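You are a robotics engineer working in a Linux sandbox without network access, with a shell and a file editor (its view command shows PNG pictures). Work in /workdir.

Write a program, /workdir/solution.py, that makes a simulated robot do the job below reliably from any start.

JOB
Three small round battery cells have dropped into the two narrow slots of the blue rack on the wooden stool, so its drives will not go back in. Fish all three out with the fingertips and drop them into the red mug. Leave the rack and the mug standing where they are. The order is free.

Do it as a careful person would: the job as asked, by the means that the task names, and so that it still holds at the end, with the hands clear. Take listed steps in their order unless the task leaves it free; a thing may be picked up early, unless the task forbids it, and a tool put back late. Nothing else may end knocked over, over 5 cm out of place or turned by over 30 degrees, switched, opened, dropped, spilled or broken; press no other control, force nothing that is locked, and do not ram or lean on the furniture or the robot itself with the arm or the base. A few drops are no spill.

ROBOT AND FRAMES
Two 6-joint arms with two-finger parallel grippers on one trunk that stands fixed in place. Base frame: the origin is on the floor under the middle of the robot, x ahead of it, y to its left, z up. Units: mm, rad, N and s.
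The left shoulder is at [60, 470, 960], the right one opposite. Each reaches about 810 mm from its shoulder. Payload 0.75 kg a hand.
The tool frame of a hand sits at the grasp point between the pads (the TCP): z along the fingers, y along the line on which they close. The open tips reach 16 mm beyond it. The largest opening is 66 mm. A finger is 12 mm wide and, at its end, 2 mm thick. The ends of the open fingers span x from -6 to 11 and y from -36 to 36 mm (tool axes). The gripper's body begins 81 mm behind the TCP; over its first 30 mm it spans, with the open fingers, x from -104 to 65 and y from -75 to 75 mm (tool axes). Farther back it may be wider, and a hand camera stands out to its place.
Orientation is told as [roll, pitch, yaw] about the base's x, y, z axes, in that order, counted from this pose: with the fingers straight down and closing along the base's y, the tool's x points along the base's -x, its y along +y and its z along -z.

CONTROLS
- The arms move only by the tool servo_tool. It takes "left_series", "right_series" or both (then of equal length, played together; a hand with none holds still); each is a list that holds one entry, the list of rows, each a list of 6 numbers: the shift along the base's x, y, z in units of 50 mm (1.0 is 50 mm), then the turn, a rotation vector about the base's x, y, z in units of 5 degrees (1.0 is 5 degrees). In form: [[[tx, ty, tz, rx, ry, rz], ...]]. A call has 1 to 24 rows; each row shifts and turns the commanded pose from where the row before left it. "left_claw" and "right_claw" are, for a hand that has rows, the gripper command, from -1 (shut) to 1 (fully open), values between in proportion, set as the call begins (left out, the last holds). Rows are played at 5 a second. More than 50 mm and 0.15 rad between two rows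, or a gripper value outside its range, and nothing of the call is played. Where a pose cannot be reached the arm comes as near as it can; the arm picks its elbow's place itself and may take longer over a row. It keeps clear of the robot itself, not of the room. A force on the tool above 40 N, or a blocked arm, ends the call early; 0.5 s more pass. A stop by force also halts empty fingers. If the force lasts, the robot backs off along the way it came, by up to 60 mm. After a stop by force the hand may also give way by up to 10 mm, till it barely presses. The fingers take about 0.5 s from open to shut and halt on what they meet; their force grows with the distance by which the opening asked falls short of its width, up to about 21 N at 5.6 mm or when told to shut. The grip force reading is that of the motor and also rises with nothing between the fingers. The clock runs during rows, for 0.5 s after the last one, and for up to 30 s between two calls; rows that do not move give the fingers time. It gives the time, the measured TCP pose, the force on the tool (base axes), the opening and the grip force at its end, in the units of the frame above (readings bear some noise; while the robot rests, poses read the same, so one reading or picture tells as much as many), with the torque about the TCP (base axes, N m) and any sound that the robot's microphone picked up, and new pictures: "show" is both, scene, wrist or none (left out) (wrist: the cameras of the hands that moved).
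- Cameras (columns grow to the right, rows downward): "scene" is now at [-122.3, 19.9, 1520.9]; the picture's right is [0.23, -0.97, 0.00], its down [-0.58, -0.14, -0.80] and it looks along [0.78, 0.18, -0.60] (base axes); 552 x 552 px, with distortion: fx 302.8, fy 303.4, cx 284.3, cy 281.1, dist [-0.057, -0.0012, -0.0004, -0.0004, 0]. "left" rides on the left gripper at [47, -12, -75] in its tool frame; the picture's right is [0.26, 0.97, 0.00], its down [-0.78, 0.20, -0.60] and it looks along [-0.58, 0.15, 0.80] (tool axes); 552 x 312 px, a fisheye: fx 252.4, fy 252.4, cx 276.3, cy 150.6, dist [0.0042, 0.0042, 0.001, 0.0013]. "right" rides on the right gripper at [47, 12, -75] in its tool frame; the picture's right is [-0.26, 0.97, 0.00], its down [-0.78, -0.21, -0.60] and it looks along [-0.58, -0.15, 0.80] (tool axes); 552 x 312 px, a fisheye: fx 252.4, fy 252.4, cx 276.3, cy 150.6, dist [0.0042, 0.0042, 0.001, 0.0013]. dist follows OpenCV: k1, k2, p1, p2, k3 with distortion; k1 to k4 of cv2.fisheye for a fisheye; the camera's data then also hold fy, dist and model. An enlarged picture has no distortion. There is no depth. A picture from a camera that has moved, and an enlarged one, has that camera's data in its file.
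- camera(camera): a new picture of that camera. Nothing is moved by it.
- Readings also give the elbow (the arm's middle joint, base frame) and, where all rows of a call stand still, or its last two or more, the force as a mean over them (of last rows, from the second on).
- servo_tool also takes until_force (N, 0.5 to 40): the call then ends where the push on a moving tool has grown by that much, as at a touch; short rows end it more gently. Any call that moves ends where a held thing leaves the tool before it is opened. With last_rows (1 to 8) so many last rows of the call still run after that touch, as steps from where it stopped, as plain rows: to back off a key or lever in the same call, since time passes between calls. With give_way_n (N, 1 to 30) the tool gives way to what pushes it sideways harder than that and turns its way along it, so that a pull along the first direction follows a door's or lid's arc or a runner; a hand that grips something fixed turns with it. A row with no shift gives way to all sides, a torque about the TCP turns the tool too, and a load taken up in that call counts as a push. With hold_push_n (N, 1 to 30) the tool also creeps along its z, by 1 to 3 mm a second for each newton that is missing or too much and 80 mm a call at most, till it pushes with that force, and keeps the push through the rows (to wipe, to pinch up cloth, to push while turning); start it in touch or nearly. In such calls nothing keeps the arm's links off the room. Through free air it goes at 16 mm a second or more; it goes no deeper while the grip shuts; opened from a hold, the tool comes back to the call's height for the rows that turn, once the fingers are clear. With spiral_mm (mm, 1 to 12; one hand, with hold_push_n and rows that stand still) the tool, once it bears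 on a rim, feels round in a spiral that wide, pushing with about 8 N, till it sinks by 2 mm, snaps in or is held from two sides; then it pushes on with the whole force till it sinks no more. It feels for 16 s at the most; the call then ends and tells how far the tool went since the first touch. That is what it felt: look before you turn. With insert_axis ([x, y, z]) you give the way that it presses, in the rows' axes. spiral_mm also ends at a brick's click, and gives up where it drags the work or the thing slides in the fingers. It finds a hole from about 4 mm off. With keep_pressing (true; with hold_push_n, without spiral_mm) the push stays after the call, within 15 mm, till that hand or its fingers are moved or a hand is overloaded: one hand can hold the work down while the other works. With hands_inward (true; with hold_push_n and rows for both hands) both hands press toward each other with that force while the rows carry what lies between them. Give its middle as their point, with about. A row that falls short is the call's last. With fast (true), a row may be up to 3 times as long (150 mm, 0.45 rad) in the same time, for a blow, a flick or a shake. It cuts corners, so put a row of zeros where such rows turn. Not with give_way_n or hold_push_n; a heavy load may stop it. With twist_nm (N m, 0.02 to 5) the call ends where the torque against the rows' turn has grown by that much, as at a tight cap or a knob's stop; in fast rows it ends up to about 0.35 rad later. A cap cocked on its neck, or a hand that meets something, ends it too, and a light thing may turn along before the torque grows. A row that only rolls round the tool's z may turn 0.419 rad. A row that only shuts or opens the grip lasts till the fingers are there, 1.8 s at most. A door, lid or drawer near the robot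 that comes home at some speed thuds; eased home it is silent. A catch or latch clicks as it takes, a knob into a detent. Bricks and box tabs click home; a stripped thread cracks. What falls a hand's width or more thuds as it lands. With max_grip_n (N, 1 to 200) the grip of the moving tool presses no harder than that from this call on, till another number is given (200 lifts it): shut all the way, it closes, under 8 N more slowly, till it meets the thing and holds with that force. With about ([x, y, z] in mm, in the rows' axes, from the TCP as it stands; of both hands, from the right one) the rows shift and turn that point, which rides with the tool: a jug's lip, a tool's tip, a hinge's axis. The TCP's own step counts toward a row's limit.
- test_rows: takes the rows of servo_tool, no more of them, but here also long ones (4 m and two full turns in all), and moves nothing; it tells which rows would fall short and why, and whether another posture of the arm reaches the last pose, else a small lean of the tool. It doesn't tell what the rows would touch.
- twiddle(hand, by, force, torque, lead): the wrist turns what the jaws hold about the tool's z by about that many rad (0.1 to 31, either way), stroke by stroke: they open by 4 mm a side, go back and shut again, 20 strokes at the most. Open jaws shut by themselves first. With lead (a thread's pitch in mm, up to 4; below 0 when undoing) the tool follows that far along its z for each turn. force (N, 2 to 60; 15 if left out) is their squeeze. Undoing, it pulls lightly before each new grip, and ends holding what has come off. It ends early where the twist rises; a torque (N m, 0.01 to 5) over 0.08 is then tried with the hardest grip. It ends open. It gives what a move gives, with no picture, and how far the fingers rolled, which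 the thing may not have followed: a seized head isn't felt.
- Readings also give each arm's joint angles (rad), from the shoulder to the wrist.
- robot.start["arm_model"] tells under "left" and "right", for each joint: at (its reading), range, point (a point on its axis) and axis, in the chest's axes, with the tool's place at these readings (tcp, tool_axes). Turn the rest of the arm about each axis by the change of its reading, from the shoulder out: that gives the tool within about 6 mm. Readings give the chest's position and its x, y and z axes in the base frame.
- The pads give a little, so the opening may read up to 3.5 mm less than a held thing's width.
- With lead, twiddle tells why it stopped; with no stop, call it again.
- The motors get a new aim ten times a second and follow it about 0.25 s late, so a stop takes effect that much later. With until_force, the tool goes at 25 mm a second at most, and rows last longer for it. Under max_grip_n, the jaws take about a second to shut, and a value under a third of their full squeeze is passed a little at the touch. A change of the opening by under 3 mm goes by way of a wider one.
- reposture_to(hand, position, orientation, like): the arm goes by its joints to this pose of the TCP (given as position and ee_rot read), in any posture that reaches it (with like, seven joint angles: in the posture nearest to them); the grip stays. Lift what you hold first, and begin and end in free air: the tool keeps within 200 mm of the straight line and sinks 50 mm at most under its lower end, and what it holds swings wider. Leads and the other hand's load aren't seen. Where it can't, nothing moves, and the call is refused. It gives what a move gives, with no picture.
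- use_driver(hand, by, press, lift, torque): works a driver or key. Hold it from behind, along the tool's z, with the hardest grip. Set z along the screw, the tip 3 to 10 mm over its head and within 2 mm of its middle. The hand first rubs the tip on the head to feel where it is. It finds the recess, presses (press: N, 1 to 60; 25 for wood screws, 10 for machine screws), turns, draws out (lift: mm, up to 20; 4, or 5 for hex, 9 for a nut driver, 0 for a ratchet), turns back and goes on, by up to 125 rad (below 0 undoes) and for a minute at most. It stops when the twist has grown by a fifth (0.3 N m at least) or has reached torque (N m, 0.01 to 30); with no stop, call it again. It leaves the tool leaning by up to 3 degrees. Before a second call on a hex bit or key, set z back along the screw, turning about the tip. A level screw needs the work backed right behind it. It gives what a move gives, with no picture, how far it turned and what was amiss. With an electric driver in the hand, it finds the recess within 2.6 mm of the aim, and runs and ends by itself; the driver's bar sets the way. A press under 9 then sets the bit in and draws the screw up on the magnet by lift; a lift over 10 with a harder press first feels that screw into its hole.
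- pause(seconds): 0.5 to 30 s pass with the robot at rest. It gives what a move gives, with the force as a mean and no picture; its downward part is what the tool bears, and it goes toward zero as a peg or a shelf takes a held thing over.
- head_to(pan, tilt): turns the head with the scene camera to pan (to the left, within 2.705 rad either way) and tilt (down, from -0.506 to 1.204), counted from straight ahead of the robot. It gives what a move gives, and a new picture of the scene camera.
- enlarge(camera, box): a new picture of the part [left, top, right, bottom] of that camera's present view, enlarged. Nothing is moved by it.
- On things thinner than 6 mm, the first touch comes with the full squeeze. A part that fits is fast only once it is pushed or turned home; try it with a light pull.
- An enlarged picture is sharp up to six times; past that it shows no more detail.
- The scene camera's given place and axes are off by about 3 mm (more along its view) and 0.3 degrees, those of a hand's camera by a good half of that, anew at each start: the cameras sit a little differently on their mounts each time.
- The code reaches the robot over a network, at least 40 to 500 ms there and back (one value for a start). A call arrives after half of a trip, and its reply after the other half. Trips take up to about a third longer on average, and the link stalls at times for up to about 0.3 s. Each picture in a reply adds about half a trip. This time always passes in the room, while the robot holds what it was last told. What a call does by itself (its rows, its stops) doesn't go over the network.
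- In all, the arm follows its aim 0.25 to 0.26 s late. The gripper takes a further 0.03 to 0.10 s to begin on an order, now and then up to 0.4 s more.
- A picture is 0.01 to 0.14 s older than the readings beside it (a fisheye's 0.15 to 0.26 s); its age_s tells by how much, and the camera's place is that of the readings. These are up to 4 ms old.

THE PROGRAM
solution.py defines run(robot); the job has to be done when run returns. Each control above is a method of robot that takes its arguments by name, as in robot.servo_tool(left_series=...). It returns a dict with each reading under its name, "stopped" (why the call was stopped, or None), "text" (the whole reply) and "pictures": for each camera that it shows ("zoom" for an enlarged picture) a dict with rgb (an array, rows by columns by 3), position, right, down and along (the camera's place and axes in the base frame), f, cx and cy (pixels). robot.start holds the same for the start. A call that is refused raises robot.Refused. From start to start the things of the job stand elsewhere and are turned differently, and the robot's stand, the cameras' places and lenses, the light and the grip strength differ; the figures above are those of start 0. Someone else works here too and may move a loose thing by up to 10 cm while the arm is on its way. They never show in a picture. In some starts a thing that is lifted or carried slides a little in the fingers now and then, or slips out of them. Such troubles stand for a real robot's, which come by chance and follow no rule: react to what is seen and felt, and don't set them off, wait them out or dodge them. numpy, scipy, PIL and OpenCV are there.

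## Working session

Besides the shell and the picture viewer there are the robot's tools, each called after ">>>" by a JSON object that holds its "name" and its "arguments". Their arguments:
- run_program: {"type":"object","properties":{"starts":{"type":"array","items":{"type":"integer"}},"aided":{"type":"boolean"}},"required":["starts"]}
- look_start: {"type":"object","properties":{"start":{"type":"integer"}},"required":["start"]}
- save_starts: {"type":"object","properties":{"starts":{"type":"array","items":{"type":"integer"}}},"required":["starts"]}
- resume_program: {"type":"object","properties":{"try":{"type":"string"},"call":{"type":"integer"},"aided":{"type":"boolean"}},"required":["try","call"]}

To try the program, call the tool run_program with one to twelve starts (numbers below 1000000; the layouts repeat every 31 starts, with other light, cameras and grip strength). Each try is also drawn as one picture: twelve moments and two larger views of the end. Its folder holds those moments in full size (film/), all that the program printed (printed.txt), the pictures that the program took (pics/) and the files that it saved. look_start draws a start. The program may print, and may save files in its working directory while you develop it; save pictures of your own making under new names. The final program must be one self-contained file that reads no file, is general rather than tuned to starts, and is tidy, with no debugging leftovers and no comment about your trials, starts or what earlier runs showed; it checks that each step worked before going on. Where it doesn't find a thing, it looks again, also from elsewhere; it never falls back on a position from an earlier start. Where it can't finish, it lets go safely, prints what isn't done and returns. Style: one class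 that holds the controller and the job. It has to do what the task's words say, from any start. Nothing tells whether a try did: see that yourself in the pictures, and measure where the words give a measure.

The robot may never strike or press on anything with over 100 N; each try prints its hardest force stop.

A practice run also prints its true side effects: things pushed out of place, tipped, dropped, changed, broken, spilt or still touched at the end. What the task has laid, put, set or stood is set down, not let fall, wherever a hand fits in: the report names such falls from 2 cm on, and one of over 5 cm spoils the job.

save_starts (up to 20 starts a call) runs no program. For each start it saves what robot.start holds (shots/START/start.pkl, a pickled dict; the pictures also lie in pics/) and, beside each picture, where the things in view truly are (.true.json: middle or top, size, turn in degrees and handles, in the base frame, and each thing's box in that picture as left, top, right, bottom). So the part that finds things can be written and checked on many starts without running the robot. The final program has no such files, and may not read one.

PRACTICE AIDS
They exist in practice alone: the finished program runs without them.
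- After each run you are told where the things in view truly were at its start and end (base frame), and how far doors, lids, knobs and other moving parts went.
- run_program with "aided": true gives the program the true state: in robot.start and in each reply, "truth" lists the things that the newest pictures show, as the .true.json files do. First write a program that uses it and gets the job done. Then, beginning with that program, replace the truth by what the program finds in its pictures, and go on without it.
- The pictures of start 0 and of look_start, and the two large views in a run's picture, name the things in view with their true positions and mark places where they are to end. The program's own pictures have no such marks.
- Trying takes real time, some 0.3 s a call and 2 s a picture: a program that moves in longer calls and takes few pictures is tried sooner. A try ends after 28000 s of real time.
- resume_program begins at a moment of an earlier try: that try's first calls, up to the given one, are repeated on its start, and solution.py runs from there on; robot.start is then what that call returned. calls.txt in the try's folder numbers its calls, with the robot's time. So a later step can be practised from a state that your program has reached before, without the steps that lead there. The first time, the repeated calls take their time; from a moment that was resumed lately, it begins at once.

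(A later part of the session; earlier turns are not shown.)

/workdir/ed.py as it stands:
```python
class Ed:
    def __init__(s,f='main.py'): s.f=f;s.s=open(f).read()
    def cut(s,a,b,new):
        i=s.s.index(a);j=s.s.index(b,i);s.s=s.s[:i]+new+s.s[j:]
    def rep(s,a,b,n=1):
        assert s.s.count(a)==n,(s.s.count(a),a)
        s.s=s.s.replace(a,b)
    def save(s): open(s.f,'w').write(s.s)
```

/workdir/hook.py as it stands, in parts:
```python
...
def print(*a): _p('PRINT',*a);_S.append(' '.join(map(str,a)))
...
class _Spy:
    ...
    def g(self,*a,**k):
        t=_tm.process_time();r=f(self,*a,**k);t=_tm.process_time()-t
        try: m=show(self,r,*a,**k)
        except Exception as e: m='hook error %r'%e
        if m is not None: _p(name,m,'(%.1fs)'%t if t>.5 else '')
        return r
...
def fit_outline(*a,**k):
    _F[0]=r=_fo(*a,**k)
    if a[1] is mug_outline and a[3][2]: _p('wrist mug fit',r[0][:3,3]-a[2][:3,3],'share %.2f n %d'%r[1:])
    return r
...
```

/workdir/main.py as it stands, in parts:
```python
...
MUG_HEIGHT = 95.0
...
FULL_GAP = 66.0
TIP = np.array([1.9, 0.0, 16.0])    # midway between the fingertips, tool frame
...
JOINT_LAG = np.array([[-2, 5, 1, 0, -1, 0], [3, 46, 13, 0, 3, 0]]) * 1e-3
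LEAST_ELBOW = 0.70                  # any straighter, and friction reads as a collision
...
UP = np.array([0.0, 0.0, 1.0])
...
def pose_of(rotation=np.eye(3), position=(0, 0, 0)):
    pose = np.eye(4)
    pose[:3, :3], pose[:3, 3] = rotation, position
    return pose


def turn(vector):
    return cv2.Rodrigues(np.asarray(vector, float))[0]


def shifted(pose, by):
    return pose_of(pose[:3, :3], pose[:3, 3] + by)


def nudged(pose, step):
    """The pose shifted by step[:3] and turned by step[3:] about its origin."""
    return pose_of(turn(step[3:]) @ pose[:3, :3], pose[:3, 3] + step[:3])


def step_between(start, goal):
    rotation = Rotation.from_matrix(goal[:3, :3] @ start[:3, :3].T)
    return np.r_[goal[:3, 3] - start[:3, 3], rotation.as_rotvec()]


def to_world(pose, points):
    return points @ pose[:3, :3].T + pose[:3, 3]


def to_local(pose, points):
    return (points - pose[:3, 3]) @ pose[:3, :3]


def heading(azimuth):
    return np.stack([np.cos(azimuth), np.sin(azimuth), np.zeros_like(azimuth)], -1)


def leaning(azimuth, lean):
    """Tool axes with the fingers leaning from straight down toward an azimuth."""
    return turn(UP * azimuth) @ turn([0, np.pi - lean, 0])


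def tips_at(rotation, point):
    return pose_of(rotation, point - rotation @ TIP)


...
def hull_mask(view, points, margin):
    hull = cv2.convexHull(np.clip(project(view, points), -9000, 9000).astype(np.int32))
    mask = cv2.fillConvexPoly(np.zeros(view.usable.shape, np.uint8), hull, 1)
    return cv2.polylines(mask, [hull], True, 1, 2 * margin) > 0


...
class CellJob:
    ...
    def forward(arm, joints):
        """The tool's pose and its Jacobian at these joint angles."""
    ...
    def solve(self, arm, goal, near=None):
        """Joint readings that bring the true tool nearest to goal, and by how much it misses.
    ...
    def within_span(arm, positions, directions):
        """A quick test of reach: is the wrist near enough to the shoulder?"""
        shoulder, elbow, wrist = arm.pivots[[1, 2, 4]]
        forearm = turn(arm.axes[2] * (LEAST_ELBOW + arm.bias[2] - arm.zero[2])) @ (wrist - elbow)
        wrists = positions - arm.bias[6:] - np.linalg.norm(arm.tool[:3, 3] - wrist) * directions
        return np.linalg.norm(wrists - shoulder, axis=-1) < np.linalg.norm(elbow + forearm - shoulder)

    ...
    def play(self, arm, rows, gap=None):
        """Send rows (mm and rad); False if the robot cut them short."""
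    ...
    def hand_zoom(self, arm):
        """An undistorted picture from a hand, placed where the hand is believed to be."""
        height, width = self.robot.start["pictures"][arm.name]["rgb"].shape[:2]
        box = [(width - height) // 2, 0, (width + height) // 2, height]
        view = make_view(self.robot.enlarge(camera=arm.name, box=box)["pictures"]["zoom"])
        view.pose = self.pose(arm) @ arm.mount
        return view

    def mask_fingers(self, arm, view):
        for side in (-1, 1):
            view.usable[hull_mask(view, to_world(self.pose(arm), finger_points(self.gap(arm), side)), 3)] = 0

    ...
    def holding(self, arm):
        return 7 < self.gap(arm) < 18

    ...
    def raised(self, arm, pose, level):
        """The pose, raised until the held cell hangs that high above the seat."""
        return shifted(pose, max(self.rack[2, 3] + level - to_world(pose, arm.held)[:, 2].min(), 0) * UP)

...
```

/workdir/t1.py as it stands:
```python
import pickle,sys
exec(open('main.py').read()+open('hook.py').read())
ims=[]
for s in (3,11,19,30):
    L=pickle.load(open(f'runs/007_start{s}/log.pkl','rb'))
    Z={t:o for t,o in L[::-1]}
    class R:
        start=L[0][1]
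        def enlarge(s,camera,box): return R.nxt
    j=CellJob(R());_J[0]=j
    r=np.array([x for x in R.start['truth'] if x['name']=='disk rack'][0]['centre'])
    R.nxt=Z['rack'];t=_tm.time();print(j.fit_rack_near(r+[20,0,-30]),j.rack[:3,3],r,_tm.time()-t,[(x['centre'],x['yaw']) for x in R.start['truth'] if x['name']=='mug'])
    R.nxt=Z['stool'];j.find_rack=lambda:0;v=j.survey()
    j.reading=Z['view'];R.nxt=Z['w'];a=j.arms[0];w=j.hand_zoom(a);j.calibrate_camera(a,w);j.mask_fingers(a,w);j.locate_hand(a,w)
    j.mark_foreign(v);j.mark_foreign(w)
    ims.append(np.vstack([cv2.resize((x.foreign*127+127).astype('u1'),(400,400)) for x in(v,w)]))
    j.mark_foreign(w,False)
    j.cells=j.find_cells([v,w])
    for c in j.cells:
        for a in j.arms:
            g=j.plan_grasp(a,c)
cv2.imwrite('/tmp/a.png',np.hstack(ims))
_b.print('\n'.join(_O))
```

```bash
cd /workdir && python3 - <<'E'
import pickle,numpy as np
np.set_printoptions(precision=0,suppress=True,linewidth=200)
D=pickle.load(open('/tmp/D.pkl','rb'))
runs=sorted({e['run'] for e in D})
for run in runs[8:16]:
    E=[e for e in D if e['run']==run and e['q'][1]>.6]
    print(run[5:])
    for k in(1,2):
        print('  q%d rise'%k,' '.join('%.0f'%((e['q']-e['C'][-1])[k]*1e3) for e in E if (e['q']-e['q0'])[k]>.008 and e['C'][-1,k]>e['C'][-3,k]), '| fall',' '.join('%.0f'%((e['q']-e['C'][-1])[k]*1e3) for e in E if (e['q']-e['q0'])[k]<-.008 and e['C'][-1,k]<e['C'][-3,k]))
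E
```

```text
012_start1
  q1 rise 13 8 0 6 2 8 11 17 7 2 4 13 6 6 13 10 13 9 12 11 0 4 10 4 | fall 56 45 62 54 56 39 62 52
  q2 rise -2 10 8 -5 11 | fall -5 4 20 16 22 9 10 18 -2 24 17 3 14 17 12 4 5 -1 7 2 15 30 31 26 9 23
012_start10
  q1 rise 17 11 12 7 10 6 10 7 7 4 14 10 8 1 2 3 7 11 9 9 10 13 8 7 | fall 59 60 57 54 51 52 53 57 41 60 60
  q2 rise 3 -7 -6 12 -6 10 13 14 1 -1 -9 | fall -7 3 1 3 5 11 10 -1 11 13 15 20 23 26 15 9 4 7 16 9 10 34 9
012_start11
  q1 rise 10 10 5 20 13 5 13 14 35 33 36 40 16 24 31 34 35 37 18 14 15 8 6 9 10 -5 4 | fall 77 65 65 71 59 62 55 51 52
  q2 rise 6 8 25 -3 -18 -7 12 8 | fall 8 7 12 -9 -4 1 -2 12 14 8 17 12 -2 17 22 13 14 16
012_start12
  q1 rise 9 3 5 2 8 9 7 6 12 5 8 6 7 5 6 6 11 | fall 55 50 53 57 58 50 54 53 53
  q2 rise 1 2 2 8 0 4 | fall 9 18 23 10 22 10 14 6 3 15 15 16 14 8 18
012_start13
  q1 rise 7 8 9 7 12 9 4 8 9 9 10 11 8 10 13 10 14 8 8 11 9 11 7 11 12 9 10 12 1 9 13 11 25 12 21 | fall 53 53 50 51 48 52 52 49 59 43 51 51 54 53
  q2 rise 2 3 -3 -3 -3 -10 -1 -6 -16 4 3 -21 -2 -2 | fall 8 7 9 19 14 10 10 4 7 15 22 20 16 9 14 6 14 1 -14 11 2
012_start14
  q1 rise 11 9 7 7 7 11 9 11 13 12 12 8 6 8 8 6 12 16 8 8 | fall 49 48 50 51 54 56 53 51 46 54 57
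  q2 rise -1 4 2 8 1 6 1 5 -10 | fall 7 5 13 15 14 23 11 3 5 21 2 18 13 12 15 8 19 17 -0 12
012_start15
  q1 rise 5 -1 7 10 5 -2 9 10 10 11 14 6 19 14 0 4 15 -2 16 | fall 53 53 57 55 47 58 68 64 53
  q2 rise 12 14 1 8 19 1 -8 2 3 | fall 16 26 12 5 1 11 7 8 4 -7 -2 19 15 -6 39 4
012_start16
  q1 rise 4 17 19 13 7 8 6 11 2 4 6 9 9 10 12 4 9 4 6 14 4 | fall 53 51 60 52 60 56 55 51 48 63 52
  q2 rise -7 5 -2 -3 5 2 -9 3 10 4 | fall 21 -7 1 5 11 7 4 17 16 0 11 19 10 12 20 -5
```

```bash
cd /workdir && python3 - <<'E'
import pickle,numpy as np
np.set_printoptions(precision=2,suppress=True,linewidth=200)
D=[e for e in pickle.load(open('/tmp/D.pkl','rb')) if not e['run'].endswith(('012_start11','start1'))]
E=[e for e in D if e['q'][1]>.6 and (e['q']-e['q0'])[1]>.008 and e['C'][-1,1]>e['C'][-3,1] and (e['q']-e['q0'])[2]<-.003 and e['C'][-1,2]<e['C'][-3,2]]
X=np.array([(e['q']-e['C'][-1])*1e3 for e in E]);q=np.array([e['q'] for e in E])
print(len(E),X.mean(0),X.std(0));print(np.corrcoef(X.T))
for lo,hi in((.6,.75),(.75,.85),(.85,1),(1,1.2),(1.2,2)):
    m=(q[:,2]>lo)&(q[:,2]<hi);print(lo,m.sum(),X[m].mean(0),X[m].std(0))
# zero-row calls
Z=[e for e in D if abs(e['C'][-1]-e['C'][0]).max()<1e-6]
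Y=np.array([(e['q']-e['q0'])*1e3 for e in Z]);print('still',len(Z),Y.mean(0),Y.std(0))
# successive correlation
P=np.array([[X[i,2],X[i+1,2]] for i in range(len(E)-1) if E[i]['run']==E[i+1]['run'] and E[i+1]['i']-E[i]['i']<=2]);print(np.corrcoef(P.T)[0,1])
for k in(1,2):
    v=np.array([(e['C'][-1,k]-e['C'][-3,k])*1e3 for e in E]);print('speed corr',k,np.corrcoef(v,X[:,k])[0,1])
E
```

```text
254 [-0.62  7.45 13.4  -0.76  3.8   0.87] [2.42 4.93 8.74 8.21 7.12 8.66]
[[ 1.    0.09 -0.06 -0.22  0.13  0.21]
 [ 0.09  1.   -0.92 -0.01  0.71 -0.03]
 [-0.06 -0.92  1.    0.01 -0.77  0.02]
 [-0.22 -0.01  0.01  1.   -0.02 -0.94]
 [ 0.13  0.71 -0.77 -0.02  1.    0.  ]
 [ 0.21 -0.03  0.02 -0.94  0.    1.  ]]
0.6 66 [-0.69  9.65 11.84 -2.04  5.45  1.77] [ 2.24  4.79  8.75 13.95  6.64 14.06]
0.75 97 [-0.1   7.78 11.82 -0.3   4.79  0.29] [2.4  4.09 7.95 5.62 6.01 6.51]
0.85 80 [-1.16  4.97 16.81 -0.61  0.52  1.24] [2.48 5.03 8.8  2.76 7.63 3.8 ]
1 10 [-0.78  9.03 11.3   0.36  9.99 -0.35] [2.35 4.05 7.69 4.05 5.19 4.82]
1.2 1 [ -0.54  12.01  18.93  17.24  -0.29 -18.54] [0. 0. 0. 0. 0. 0.]
still 118 [ 0.07  1.01 -1.05  1.16 -1.27 -1.55] [ 0.61  1.73  3.99 13.16  4.55 13.01]
0.28172176997341447
speed corr 1 -0.3557938556377461
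speed corr 2 -0.3534215315252362
```

```bash
cd /workdir && python3 - <<'E'
import pickle,numpy as np
np.set_printoptions(precision=0,suppress=True,linewidth=200)
D=pickle.load(open('/tmp/D.pkl','rb'))
B=[.6,.72,.75,.78,.82,.86,.92,1.0,1.2]
print(B)
for run in sorted({e['run'] for e in D}):
    E=[e for e in D if e['run']==run]
    q=np.array([e['q'][2] for e in E]);F=np.array([np.linalg.norm(e['F'][:3]) for e in E])
    print(run[5:].ljust(12),np.array([F[(q>a)&(q<=b)].max(initial=0) for a,b in zip(B,B[1:])]))
E
grep -E 'TRUTH|find_cells|left the tool|grip 0|plan_release' runs/012_start1/log.txt | cut -c1-200 | tail -16
```

```text
[0.6, 0.72, 0.75, 0.78, 0.82, 0.86, 0.92, 1.0, 1.2]
011_start0   [24. 36. 36. 38. 31. 36. 36.  0.]
011_start1   [31. 10. 26. 35. 28. 26. 24.  0.]
011_start23  [33. 32.  0. 10. 35. 35. 30.  0.]
011_start30  [31. 33. 36. 31. 31. 36. 27.  0.]
011_start4   [37. 40. 30. 31. 30. 34. 32.  0.]
011_start5   [28. 33. 26. 30. 29. 33. 30.  0.]
011_start6   [38. 32.  9. 29. 35. 33. 30.  0.]
011_start9   [33. 26. 26.  7. 23. 29.  0. 22.]
012_start1   [32. 29. 36. 29. 27. 32. 24.  0.]
012_start10  [33. 37. 30. 32. 30. 34. 31.  0.]
012_start11  [40. 37. 12.  9. 29. 36.  0.  0.]
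012_start12  [28. 27.  9.  8. 27. 29. 23. 29.]
012_start13  [35.  0. 10. 30.  0. 33.  0. 25.]
012_start14  [33. 38. 11. 30. 34. 34.  0. 29.]
012_start15  [38. 30. 28. 31. 36.  0.  0.  8.]
012_start16  [34. 39. 29. 36. 28. 34. 30. 27.]
012_start17  [38. 33. 39. 26.  0. 35.  0.  0.]
012_start18  [36. 25. 20. 28. 33. 33.  0. 27.]
012_start19  [33. 35. 38. 29. 28. 32. 31.  0.]
012_start20  [37. 37. 30. 29. 33. 33. 26. 26.]
[105.9 #62] grip 0 gap 12.7 force 23.6 
[109.6 #65] TRUTH cell [560. -45. 884.] yaw -50.0 tilt 2
[109.6 #66] plan_release right tips-mug [ -7.8  -7.7 118. ] cell-mug [  0.    0.  101.5] lean 68 risk 0.0 
[113.6 #68] TRUTH cell [624.  84. 879.] yaw -53.0 tilt 45
[119.6 #71] TRUTH cell [ 298. -266. 1041.] yaw -59.0 tilt 11
[119.6 #71] plan_release right tips-mug [ -7.8  -7.7 118. ] cell-mug [  0.    0.  101.5] lean 68 risk 0.0 
[125.2 #73] TRUTH cell [620.  83. 875.] yaw -55.0 tilt 42
[134.9 #78] TRUTH cell [640.  80. 753.] yaw -32.0 tilt 90 | cell [616. 100. 753.] yaw 135.0 tilt 90
[138.1 #80] find_cells [ 0.1 30.  52. ] ax[-0.0, 1.0, 0.0] lv45 sup1234 sh1.00 
[148.4 #85] find_cells [ 0.1 29.8 52. ] ax[0.0, -1.0, 0.0] lv45 sup1332 sh0.99 
[163.0 #93] grip 0 gap 12.7 force 24.2 
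[166.1 #96] TRUTH cell [545. -24. 851.] yaw -45.0 tilt 90
[166.1 #97] plan_release left tips-mug [ 6.4 -4.4 93.4] cell-mug [  0.    0.  100.6] lean 50 risk 0.0 
[171.2 #99] TRUTH cell [623.  88. 864.] yaw 45.0 tilt 132
[180.5 #104] TRUTH cell [636.  91. 767.] yaw 41.0 tilt 90
[183.7 #106] find_cells  
```

```bash
cd /workdir && cp main.py main_v3.py && python3 - <<'E'
from ed import Ed
e=Ed()
e.rep("JOINT_LAG = np.array([[-2, 5, 1, 0, -1, 0], [3, 46, 13, 0, 3, 0]]) * 1e-3","JOINT_LAG = np.array([[-2, 8, 2, 0, 0, 0], [2, 52, 12, 0, 4, 0]]) * 1e-3")
e.rep("lag=JOINT_LAG.copy(), command=None, in_step=False, parked=False, held=None,","command=None, in_step=True, parked=False, held=None,")
e.cut("    @staticmethod\n    def within_span","    @staticmethod\n    def azimuth",'''    @staticmethod
    def spare_reach(arm, positions, directions):
        """A quick test of reach: how much farther could the wrist be from the shoulder?"""
        shoulder, elbow, wrist = arm.pivots[[1, 2, 4]]
        forearm = turn(arm.axes[2] * (LEAST_ELBOW + arm.bias[2] - arm.zero[2])) @ (wrist - elbow)
        wrists = positions - arm.bias[6:] - np.linalg.norm(arm.tool[:3, 3] - wrist) * directions
        return np.linalg.norm(elbow + forearm - shoulder) - np.linalg.norm(wrists - shoulder, axis=-1)

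''')
e.rep("if not self.within_span(arm, cell.centre - 30 * fingers, fingers):","if self.spare_reach(arm, cell.centre - 30 * fingers, fingers) < 0:")
e.rep("        rough[~self.within_span(arm, tips - rotations @ TIP, rotations[:, :, 2])] = -np.inf\n","""        spare = self.spare_reach(arm, tips - rotations @ TIP, rotations[:, :, 2])
        merits = np.where(spare > 4, merits - 0.1 * np.maximum(16 - spare, 0), -np.inf)
""")
e.rep("self.within_span(arm, places, rotation[:, 2]))","(self.spare_reach(arm, places, rotation[:, 2]) > 0))")
e.cut("    def play(self, arm, rows","    # --------------------------------------------------------------- looking",'''    def play(self, arm, rows, gap=None):
        """Send rows (mm and rad), with the fingers' opening if one is given."""
        rows = (np.array(rows) / np.r_[[50] * 3, [np.radians(5)] * 3]).tolist()
        claw = {} if gap is None else {arm.name + "_claw": float(np.clip(2 * gap / FULL_GAP - 1, -1, 1))}
        for first in range(0, len(rows), 24):
            self.reading = self.robot.servo_tool(**{arm.name + "_series": [rows[first:first + 24]]}, **claw)
            if self.reading["stopped"] or "out of reach" in self.reading["text"]:
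                arm.command, arm.in_step = self.joints(arm) - JOINT_LAG[0], False
                raise RuntimeError(self.reading["stopped"] or f"the {arm.name} arm fell short")

    def grip(self, arm, gap):
        self.play(arm, np.zeros((3, 6)), gap)

    def move(self, arm, goals, speed=150, gap=None):
        """Lead the true tool straight through the goals, with each joint's friction allowed for."""
        start, target = self.pose(arm), self.joints(arm)
        turned_at, lag = target, target - arm.command
        commands = [arm.command]
        for goal in goals:
            step = step_between(start, goal)
            length = max(np.linalg.norm(step[:3]), 250 * np.linalg.norm(step[3:]))
            count = 1 + int(length / (0.2 * speed))
            for share in np.arange(1, count + 1) / count:
                last, target = target, self.solve(arm, nudged(start, step * share), target)[0]
                moving = np.abs(target - turned_at) > 0.001
                lag = np.where(moving, np.where(target > turned_at, *JOINT_LAG), lag)
                turned_at = np.where(moving, target, turned_at)
                if np.abs(last - lag - commands[-1]).max() > 0.01:
                    commands.append(last - lag)
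                commands.append(target - lag)
            start = goal
        rows = []
        for first, second in zip(commands, commands[1:]):
            step = step_between(self.forward(arm, first)[0], self.forward(arm, second)[0])
            parts = 1 + int(max(np.linalg.norm(step[:3]) / 48, np.linalg.norm(step[3:]) / 0.14))
            rows += [step / parts] * parts
        arm.command, arm.parked = commands[-1], False
        self.play(arm, rows + [np.zeros(6)], gap)
        if lag[1] == JOINT_LAG[0, 1]:       # after a descent, a miss tells how far the command is off
            miss = self.joints(arm) - target
            arm.command = arm.command + (0.3 * np.clip(miss, -0.03, 0.03) if arm.in_step else miss)
            arm.in_step = True

    def settle(self, arm, goal, tolerance, speed):
        """Come down to goal, anew if need be, until the fingertips are within tolerance (tool axes)."""
        way = [goal]
        for _ in range(4):
            self.move(arm, way, speed)
            if np.all(np.abs(to_local(goal, to_world(self.pose(arm), TIP)) - TIP) < tolerance):
                return
            way = [shifted(goal, 12 * UP), goal]
        raise RuntimeError(f"the {arm.name} hand does not come to rest at its goal")

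    def park(self, arm):
        """Lift a hand clear and take it back, out of the head's sight."""
        azimuth = 0.72 * arm.axes[0, 2]
        goal = tips_at(leaning(azimuth, 0.2), arm.pivots[1] + 320 * heading(azimuth) + 90 * UP)
        if arm.command is None:             # a move by the joints makes the command known
            joints = self.solve(arm, goal)[0]
            read = self.forward(arm, joints)[0]
            angles = Rotation.from_matrix(read[:3, :3] @ leaning(0, 0).T).as_euler("xyz")
            self.reading = self.robot.reposture_to(hand=arm.name, position=read[:3, 3].tolist(),
                                                   orientation=angles.tolist(), like=np.insert(joints, 2, 0).tolist())
            arm.command, arm.in_step = joints, not self.reading["stopped"]
        elif not arm.parked:
            pose = self.pose(arm)
            rise = max(self.rack[2, 3] + MUG_HEIGHT + 75 - pose[2, 3], 0)
            away = rise * (UP - pose[:3, 2] * [1, 1, 0])
            self.move(arm, [shifted(pose, 0.45 * rise * UP), shifted(pose, away)], 90)
            self.move(arm, [goal], 220)
        arm.parked = True

''')
e.rep("if share > 0.65 and count >= 35:","if share > 0.65 and count >= 25:")
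e.rep('''            if not self.settle(arm, shifted(goal, -back * fingers), (2, 1.2, 4 if back else 2), 40):
                raise RuntimeError("the hand does not come to rest at the cell")
''','''            self.settle(arm, shifted(goal, -back * fingers), (4, min(grasp.room, 2.5), 6 if back else 3.5), 40)
''')
e.cut("        self.move(arm, [self.raised(arm, release.pose, MUG_HEIGHT + 12)], 150)","        if not self.holding(arm):\n            raise RuntimeError(\"the cell slipped out on the way",'''        self.move(arm, [self.raised(arm, release.pose, MUG_HEIGHT + 12)], 150)
        self.move(arm, [release.pose], 70)
        view = self.hand_zoom(arm)
        self.mask_fingers(arm, view)
        view.usable[hull_mask(view, to_world(self.pose(arm), arm.held), 5)] = 0
        seen, share, count = fit_outline(view, mug_outline, self.mug, [10, 10, 3, 0, 0, 0], (40, 25, 14, 8, 5), 2.5)
        if share > 0.5 and count >= 10:
            release.pose = shifted(release.pose, (seen[:3, 3] - self.mug[:3, 3]) * [1, 1, 0])
        elif not mug_confirmed:
            raise RuntimeError("the mug is not where it was seen")
        if np.linalg.norm((self.pose(arm) - release.pose)[:2, 3]) > max(release.room - 3, 4):
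            self.settle(arm, release.pose, (5, 4, 5), 60)
''')
e.rep("pose=pose_of(rotation, places[k]), merit=merit,","pose=pose_of(rotation, places[k]), merit=merit, room=rooms[k],")
e.save()
E
cat main.py hook.py > solution.py; python3 t1.py | grep -E 'plan_grasp r|rror' | cut -c1-200; grep -A12 'left the tool' runs/012_start1/log.txt | cut -c1-170 | head -14
```

```text
[  8.7 #-1] plan_grasp right tips [ 0.3 31.6 42.1] lean 8 z [0.01, 0.14, -0.99] y [-1.0, 0.01, -0.0] gap 22 room 4.6 score 10.9 (1.7s)
[  8.7 #-1] plan_grasp right tips [-30.2  31.9  37.8] lean 16 z [0.04, 0.27, -0.96] y [-0.99, 0.16, 0.0] gap 22 room 3.8 score 10.3 (1.8s)
[  8.7 #-1] plan_grasp right tips [30.4 33.2 37.9] lean 20 z [-0.06, 0.34, -0.94] y [-0.99, -0.17, 0.0] gap 22 room 3.8 score 9.8 (1.8s)
[  7.3 #-1] plan_grasp right tips [ 0.2 31.9 42.2] lean 12 z [0.01, 0.21, -0.98] y [-1.0, -0.0, -0.01] gap 22 room 4.5 score 10.8 (1.4s)
[  7.3 #-1] plan_grasp right tips [-30.1  32.7  37.9] lean 20 z [0.06, 0.34, -0.94] y [-0.99, 0.17, 0.0] gap 22 room 3.8 score 10.0 (1.4s)
[  7.3 #-1] plan_grasp right tips [30.1 32.9 37.9] lean 20 z [-0.06, 0.34, -0.94] y [-0.99, -0.17, 0.0] gap 22 room 3.6 score 9.7 (1.3s)
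[  7.6 #-1] plan_grasp right tips [-0.1 34.3 43.2] lean 28 z [-0.02, 0.47, -0.88] y [-1.0, -0.0, 0.02] gap 22 room 4.6 score 10.0 (1.2s)
[  7.6 #-1] plan_grasp right tips [-30.   32.8  40.1] lean 28 z [0.08, 0.46, -0.88] y [-0.99, 0.17, 0.0] gap 22 room 4.2 score 9.0 (1.1s)
[  7.6 #-1] plan_grasp right tips [30.3 34.4 42.6] lean 32 z [-0.09, 0.52, -0.85] y [-0.98, -0.17, 0.0] gap 22 room 4.0 score 8.7 (1.1s)
[  7.3 #-1] plan_grasp right tips [ 0.3 29.1 45.8] lean 28 z [0.02, 0.47, -0.88] y [-1.0, 0.0, -0.02] gap 25 room 5.7 score 8.7 (1.5s)
[  7.3 #-1] plan_grasp right tips [-30.1  32.6  40.1] lean 28 z [0.08, 0.46, -0.88] y [-0.99, 0.17, 0.0] gap 22 room 4.2 score 8.8 (1.0s)
[  7.3 #-1] plan_grasp right tips [29.9 34.6 42.6] lean 32 z [-0.09, 0.52, -0.85] y [-0.98, -0.18, 0.0] gap 22 room 4.0 score 8.7 (1.0s)
[ 78.9 #47] !! servo_tool stopped in row 7 (right hand): the held thing left the tool; the commanded pose is now the measured one ['stopped in row 7 (right hand): the hel
[ 81.4 #47] PRINT Trying again: the right arm was stopped on its way.
[ 83.8 #48] move r tips [ 26.1  17.3 165.5] lean 25 err [-8.9  0.1 -8. ] q [0.67, 0.85, 0.75, 0.13, 1.12, -0.33] F 31 gap 0.0 
[ 86.8 #49] move r tips [  -2.8 -303.1  328. ] lean 14 err [ -8.2  -1.7 -19.2] q [0.72, -0.26, 1.78, -0.0, 1.38, -0.01] F 14 gap 0.0 
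[ 87.8 #51] TRUTH cell [561. -46. 769.] yaw -50.0 tilt 0
[ 87.8 #51] find_mug [623.6  85.9 742.5] yaw 175 box-middle [604.6  87.5 742.5] rel [-20.6 165.    0. ] 
[ 87.8 #51] survey rack [521.4 -45.3 742.5] yaw -45.0 
[ 91.0 #52] move r tips [ -2.2 -49.2 168.1] lean 11 err [-0.4  0.1  2. ] q [0.75, 0.72, 0.93, 0.0, 1.29, 0.01] F 23 gap 66.0 
[ 91.0 #53] calibrate_camera True [ 48.3  12.5 -75.2] share 0.95 
[ 91.0 #53] locate_hand True share 0.87 n 134 tips [ -2.6 -48.8 169.2] bias [ -3. -15.  27.  -0. -14.  -5.] [-2.1 -0.4  3.9] 
[ 91.0 #53] find_cells [ 0.1 30.1 52. ] ax[0.0, -1.0, 0.0] lv45 sup1233 sh1.00 | [29.4 25.1 30.5] ax[0.0, 0.0, 1.0] lv6 sup547 sh0.99 (0.7s)
[ 91.0 #53] plan_grasp right tips [ 0.1 22.5 49.4] lean 28 z [0.02, 0.47, -0.88] y [-1.0, -0.0, -0.02] gap 22 room 4.0 score 4.2 (1.6s)
[ 91.0 #53] plan_grasp right tips [29.2 28.  45.1] lean 24 z [-0.04, 0.41, -0.91] y [-1.0, -0.09, 0.0] gap 22 room 4.1 score 8.2 (0.7s)
```

>>> {"name": "run_program", "arguments": {"starts": [11,13,21,22,24,25,26,27,28,29,31,32], "aided": true}}

```text
start 11: the program ran to its end; ended at 106 s after 73 calls; force stops 0; side effects: none; picture: runs/013_start11/film.png
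truly, at the start (base frame, mm): rechargeable cell middle [530.0, -78.0, 769.0], turned -45.0 degrees; mug middle [629.0, 14.0, 786.0], turned -51.0 degrees; rechargeable cell middle [488.0, -35.0, 769.0], turned -45.0 degrees; rechargeable cell middle [509.0, -57.0, 791.0], turned -45.0 degrees; disk rack middle [488.0, -78.0, 761.0], turned -45.0 degrees
truly, at the end (base frame, mm): mug middle [629.0, 14.0, 786.0], turned -51.0 degrees; disk rack middle [488.0, -78.0, 761.0], turned -45.0 degrees
 delivered 3

start 13: the program ran to its end; ended at 113 s after 73 calls; force stops 0; side effects: none; picture: runs/013_start13/film.png
truly, at the start (base frame, mm): rechargeable cell middle [530.0, -148.0, 769.0], turned -45.0 degrees; mug middle [607.0, -60.0, 786.0], turned 19.0 degrees; rechargeable cell middle [488.0, -106.0, 769.0], turned -45.0 degrees; rechargeable cell middle [509.0, -127.0, 791.0], turned -45.0 degrees; disk rack middle [488.0, -148.0, 761.0], turned -45.0 degrees
truly, at the end (base frame, mm): mug middle [607.0, -60.0, 786.0], turned 19.0 degrees; rechargeable cell middle [588.0, -67.0, 753.0], turned -82.0 degrees; disk rack middle [488.0, -148.0, 761.0], turned -45.0 degrees
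 delivered 3

start 21: the program ran to its end; ended at 123 s after 73 calls; force stops 0; side effects: none; picture: runs/013_start21/film.png
truly, at the start (base frame, mm): rechargeable cell middle [530.0, -78.0, 769.0], turned -45.0 degrees; mug middle [566.0, 45.0, 786.0], turned -30.0 degrees; rechargeable cell middle [488.0, -35.0, 769.0], turned -45.0 degrees; rechargeable cell middle [509.0, -57.0, 791.0], turned -45.0 degrees; disk rack middle [488.0, -78.0, 761.0], turned -45.0 degrees
truly, at the end (base frame, mm): mug middle [566.0, 45.0, 786.0], turned -30.0 degrees; disk rack middle [488.0, -78.0, 761.0], turned -45.0 degrees
 delivered 3

start 22: the program ran to its end; ended at 142 s after 73 calls; force stops 0; side effects: none; picture: runs/013_start22/film.png
truly, at the start (base frame, mm): rechargeable cell middle [566.0, -113.0, 769.0], turned -45.0 degrees; mug middle [608.0, -11.0, 786.0], turned -46.0 degrees; rechargeable cell middle [523.0, -71.0, 769.0], turned -45.0 degrees; rechargeable cell middle [544.0, -92.0, 791.0], turned -45.0 degrees; disk rack middle [523.0, -113.0, 761.0], turned -45.0 degrees
truly, at the end (base frame, mm): mug middle [608.0, -11.0, 786.0], turned -46.0 degrees; disk rack middle [523.0, -113.0, 761.0], turned -45.0 degrees
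 delivered 3

start 24: the program ran to its end; ended at 104 s after 73 calls; force stops 0; side effects: none; picture: runs/013_start24/film.png
truly, at the start (base frame, mm): rechargeable cell middle [530.0, -7.0, 769.0], turned -45.0 degrees; mug middle [613.0, 48.0, 786.0], turned -60.0 degrees; rechargeable cell middle [488.0, 36.0, 769.0], turned -45.0 degrees; rechargeable cell middle [509.0, 14.0, 791.0], turned -45.0 degrees; disk rack middle [488.0, -7.0, 761.0], turned -45.0 degrees
truly, at the end (base frame, mm): rechargeable cell middle [619.0, 56.0, 753.0], turned 154.0 degrees; mug middle [613.0, 48.0, 786.0], turned -60.0 degrees; rechargeable cell middle [597.0, 60.0, 756.0], turned -47.0 degrees; rechargeable cell middle [596.0, 76.0, 753.0], turned 125.0 degrees; disk rack middle [488.0, -7.0, 761.0], turned -45.0 degrees
 delivered 3

start 25: the program ran to its end; ended at 105 s after 73 calls; force stops 0; side effects: none; picture: runs/013_start25/film.png
truly, at the start (base frame, mm): rechargeable cell middle [530.0, -78.0, 769.0], turned -45.0 degrees; mug middle [620.0, -3.0, 786.0], turned 20.0 degrees; rechargeable cell middle [488.0, -35.0, 769.0], turned -45.0 degrees; rechargeable cell middle [509.0, -57.0, 791.0], turned -45.0 degrees; disk rack middle [488.0, -78.0, 761.0], turned -45.0 degrees
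truly, at the end (base frame, mm): mug middle [620.0, -3.0, 786.0], turned 20.0 degrees; disk rack middle [488.0, -78.0, 761.0], turned -45.0 degrees
 delivered 3

start 26: the program ran to its end; ended at 108 s after 73 calls; force stops 0; side effects: none; picture: runs/013_start26/film.png
truly, at the start (base frame, mm): rechargeable cell middle [530.0, -78.0, 769.0], turned -45.0 degrees; mug middle [567.0, 42.0, 786.0], turned 118.0 degrees; rechargeable cell middle [488.0, -35.0, 769.0], turned -45.0 degrees; rechargeable cell middle [509.0, -57.0, 791.0], turned -45.0 degrees; disk rack middle [488.0, -78.0, 761.0], turned -45.0 degrees
truly, at the end (base frame, mm): mug middle [567.0, 42.0, 786.0], turned 118.0 degrees; disk rack middle [488.0, -78.0, 761.0], turned -45.0 degrees
 delivered 3

start 27: the program ran to its end; ended at 104 s after 73 calls; force stops 0; side effects: none; picture: runs/013_start27/film.png
truly, at the start (base frame, mm): rechargeable cell middle [530.0, -78.0, 769.0], turned -45.0 degrees; mug middle [538.0, 70.0, 786.0], turned -44.0 degrees; rechargeable cell middle [488.0, -35.0, 769.0], turned -45.0 degrees; rechargeable cell middle [509.0, -57.0, 791.0], turned -45.0 degrees; disk rack middle [488.0, -78.0, 761.0], turned -45.0 degrees
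truly, at the end (base frame, mm): mug middle [538.0, 70.0, 786.0], turned -44.0 degrees; disk rack middle [488.0, -78.0, 761.0], turned -45.0 degrees
 delivered 3

start 28: the program ran to its end; ended at 126 s after 73 calls; force stops 0; side effects: none; picture: runs/013_start28/film.png
truly, at the start (base frame, mm): rechargeable cell middle [530.0, -78.0, 769.0], turned -45.0 degrees; mug middle [589.0, 55.0, 786.0], turned 58.0 degrees; rechargeable cell middle [488.0, -35.0, 769.0], turned -45.0 degrees; rechargeable cell middle [509.0, -57.0, 791.0], turned -45.0 degrees; disk rack middle [488.0, -78.0, 761.0], turned -45.0 degrees
truly, at the end (base frame, mm): mug middle [589.0, 55.0, 786.0], turned 58.0 degrees; disk rack middle [488.0, -78.0, 761.0], turned -45.0 degrees
 delivered 3

start 29: the program ran to its end; ended at 99 s after 74 calls; force stops 0; side effects: none; picture: runs/013_start29/film.png
truly, at the start (base frame, mm): rechargeable cell middle [566.0, -113.0, 769.0], turned -45.0 degrees; mug middle [598.0, 1.0, 786.0], turned 124.0 degrees; rechargeable cell middle [523.0, -71.0, 769.0], turned -45.0 degrees; rechargeable cell middle [544.0, -92.0, 791.0], turned -45.0 degrees; disk rack middle [523.0, -113.0, 761.0], turned -45.0 degrees
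truly, at the end (base frame, mm): mug middle [598.0, 1.0, 786.0], turned 124.0 degrees; disk rack middle [523.0, -113.0, 761.0], turned -45.0 degrees
 delivered 3

start 31: the program ran to its end; ended at 112 s after 73 calls; force stops 0; side effects: none; picture: runs/013_start31/film.png
truly, at the start (base frame, mm): mug middle [606.0, 80.0, 786.0], turned 115.0 degrees; rechargeable cell middle [488.0, 35.0, 769.0], turned -45.0 degrees; rechargeable cell middle [509.0, 14.0, 791.0], turned -45.0 degrees; disk rack middle [488.0, -7.0, 761.0], turned -45.0 degrees
truly, at the end (base frame, mm): mug middle [606.0, 80.0, 786.0], turned 115.0 degrees; disk rack middle [488.0, -7.0, 761.0], turned -45.0 degrees
 delivered 3

start 32: the program ran to its end; ended at 128 s after 81 calls; force stops 0; side effects: none; picture: runs/013_start32/film.png
truly, at the start (base frame, mm): rechargeable cell middle [566.0, -42.0, 769.0], turned -45.0 degrees; mug middle [609.0, 85.0, 786.0], turned -167.0 degrees; rechargeable cell middle [523.0, 0.0, 769.0], turned -45.0 degrees; rechargeable cell middle [544.0, -22.0, 791.0], turned -45.0 degrees; disk rack middle [523.0, -42.0, 761.0], turned -45.0 degrees
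truly, at the end (base frame, mm): mug middle [609.0, 85.0, 786.0], turned -167.0 degrees; disk rack middle [523.0, -42.0, 761.0], turned -45.0 degrees
 delivered 3
```

```bash
cd /workdir && cp main.py main_v4.py && cat > t6.py <<'E'
import re,glob,sys,numpy as np
num=lambda s:np.array([float(x) for x in s.split()])
for f in sorted(sum((glob.glob(a+'/log.txt') for a in sys.argv[1:]),[])):
    out=[];g=None
    for l in open(f):
        m=re.search(r'move \w tips \[([^\]]*)\]',l)
        if m: tips=num(m[1])
        if 'grip 0' in l: g=tips;stage=0
        m=re.search(r'tips-mug \[([^\]]*)\] cell-mug \[([^\]]*)\] lean (\d+)',l)
        if m: off=num(m[2])[2]-num(m[1])[2];stage=1
        if 'grip 22' in l: g=None
        C=re.findall(r'cell \[([^\]]*)\] yaw (\S+) tilt (\d+)',l)
        if C and g is not None:
            c=max(C,key=lambda c:num(c[0])[2]);z=num(c[0])[2]-739;t=int(c[2])
            if z<62: continue
            if stage==0:
                stand=t<45;out.append('| %s d%.0f %.0f'%('S' if stand else 'L',(55 if stand else 52)-g[2],(30.5 if stand else 52)+tips[2]-g[2]-z))
            else: out.append('%.0f'%(tips[2]+off+stand*6*np.cos(np.radians(t))-z))
    print(f[5:-8].ljust(12),' '.join(out))
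E
python3 t6.py 'runs/012_*' 'runs/013_*'; grep -h 'wrist mug' runs/013_*/log.txt | awk '{print $(NF-2),$NF}' | sort -n | head -4;grep -h 'wrist mug' runs/013_*/log.txt | awk '{print $NF}' | sort -n | head -4
```

```text
012_start1   | S d13 -0 1 -1 2 | S d11 -1 1 0 2 | L d8 -0 3
012_start10  | L d9 -1 1 | S d20 -1 1 | S d20 -1 -1 2
012_start11  | L d12 0 -1 | S d19 0 0 34 | S d22 -0 1
012_start12  | L d9 -0 1 | S d21 -0 2 | S d20 -1
012_start13  | L d10 -1 2 -4 2 | S d21 -1 1 -1 1 | S d21 -3 3 4
012_start14  | L d10 0 2 | S d20 -0 2 4 5 | S d22 0 2 -1
012_start15  | L d9 -1 3 | S d17 -1 1 | S d22 -0 0 3
012_start16  | L d10 0 1 | S d21 0 0 1 | S d22 0
012_start17  | L d12 -1 -2 | S d22 1 1 0 1 | S d20 0 3 0
012_start18  | L d11 -0 0 -8 3 | S d20 -1 1 | S d18 0 -0 -0 1
012_start19  | L d10 -0 1 | S d19 0 0 -4 | S d19 0 0 -3
012_start20  | L d10 -2 0 | S d19 -0 1 -0 1 | S d21 -0 0 4
013_start11  | L d10 0 0 | S d20 3 2 | S d21 -0 0
013_start13  | L d11 -0 2 | S d21 -0 2 | S d20 -1
013_start21  | L d9 0 1 | S d19 0 2 | S d21 0 0
013_start22  | L d11 -1 2 | S d23 -0 2 | S d18 -1 2
013_start24  | L d9 1 0 | S d16 -0 -2 | S d17 0 -1
013_start25  | L d8 -1 1 | S d20 -0 1 | S d20 0 0
013_start26  | L d10 -1 1 | S d19 -0 0 | S d20 -1
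013_start27  | L d11 1 -0 | S d20 12 11 | S d20 -0 2
013_start28  | L d10 -0 1 | S d19 0 0 | S d21 -1 2
013_start29  | L d10 0 0 | S d17 -0 0 | S d20 -0 2
013_start31  | L d9 -0 0 | S d18 0 -0 | S d16 -0
013_start32  | S d13 -0 -1 | S d12 -0 1 | L d6 0 1
0.61 19
0.71 24
0.72 23
0.72 23
13
15
19
21
```

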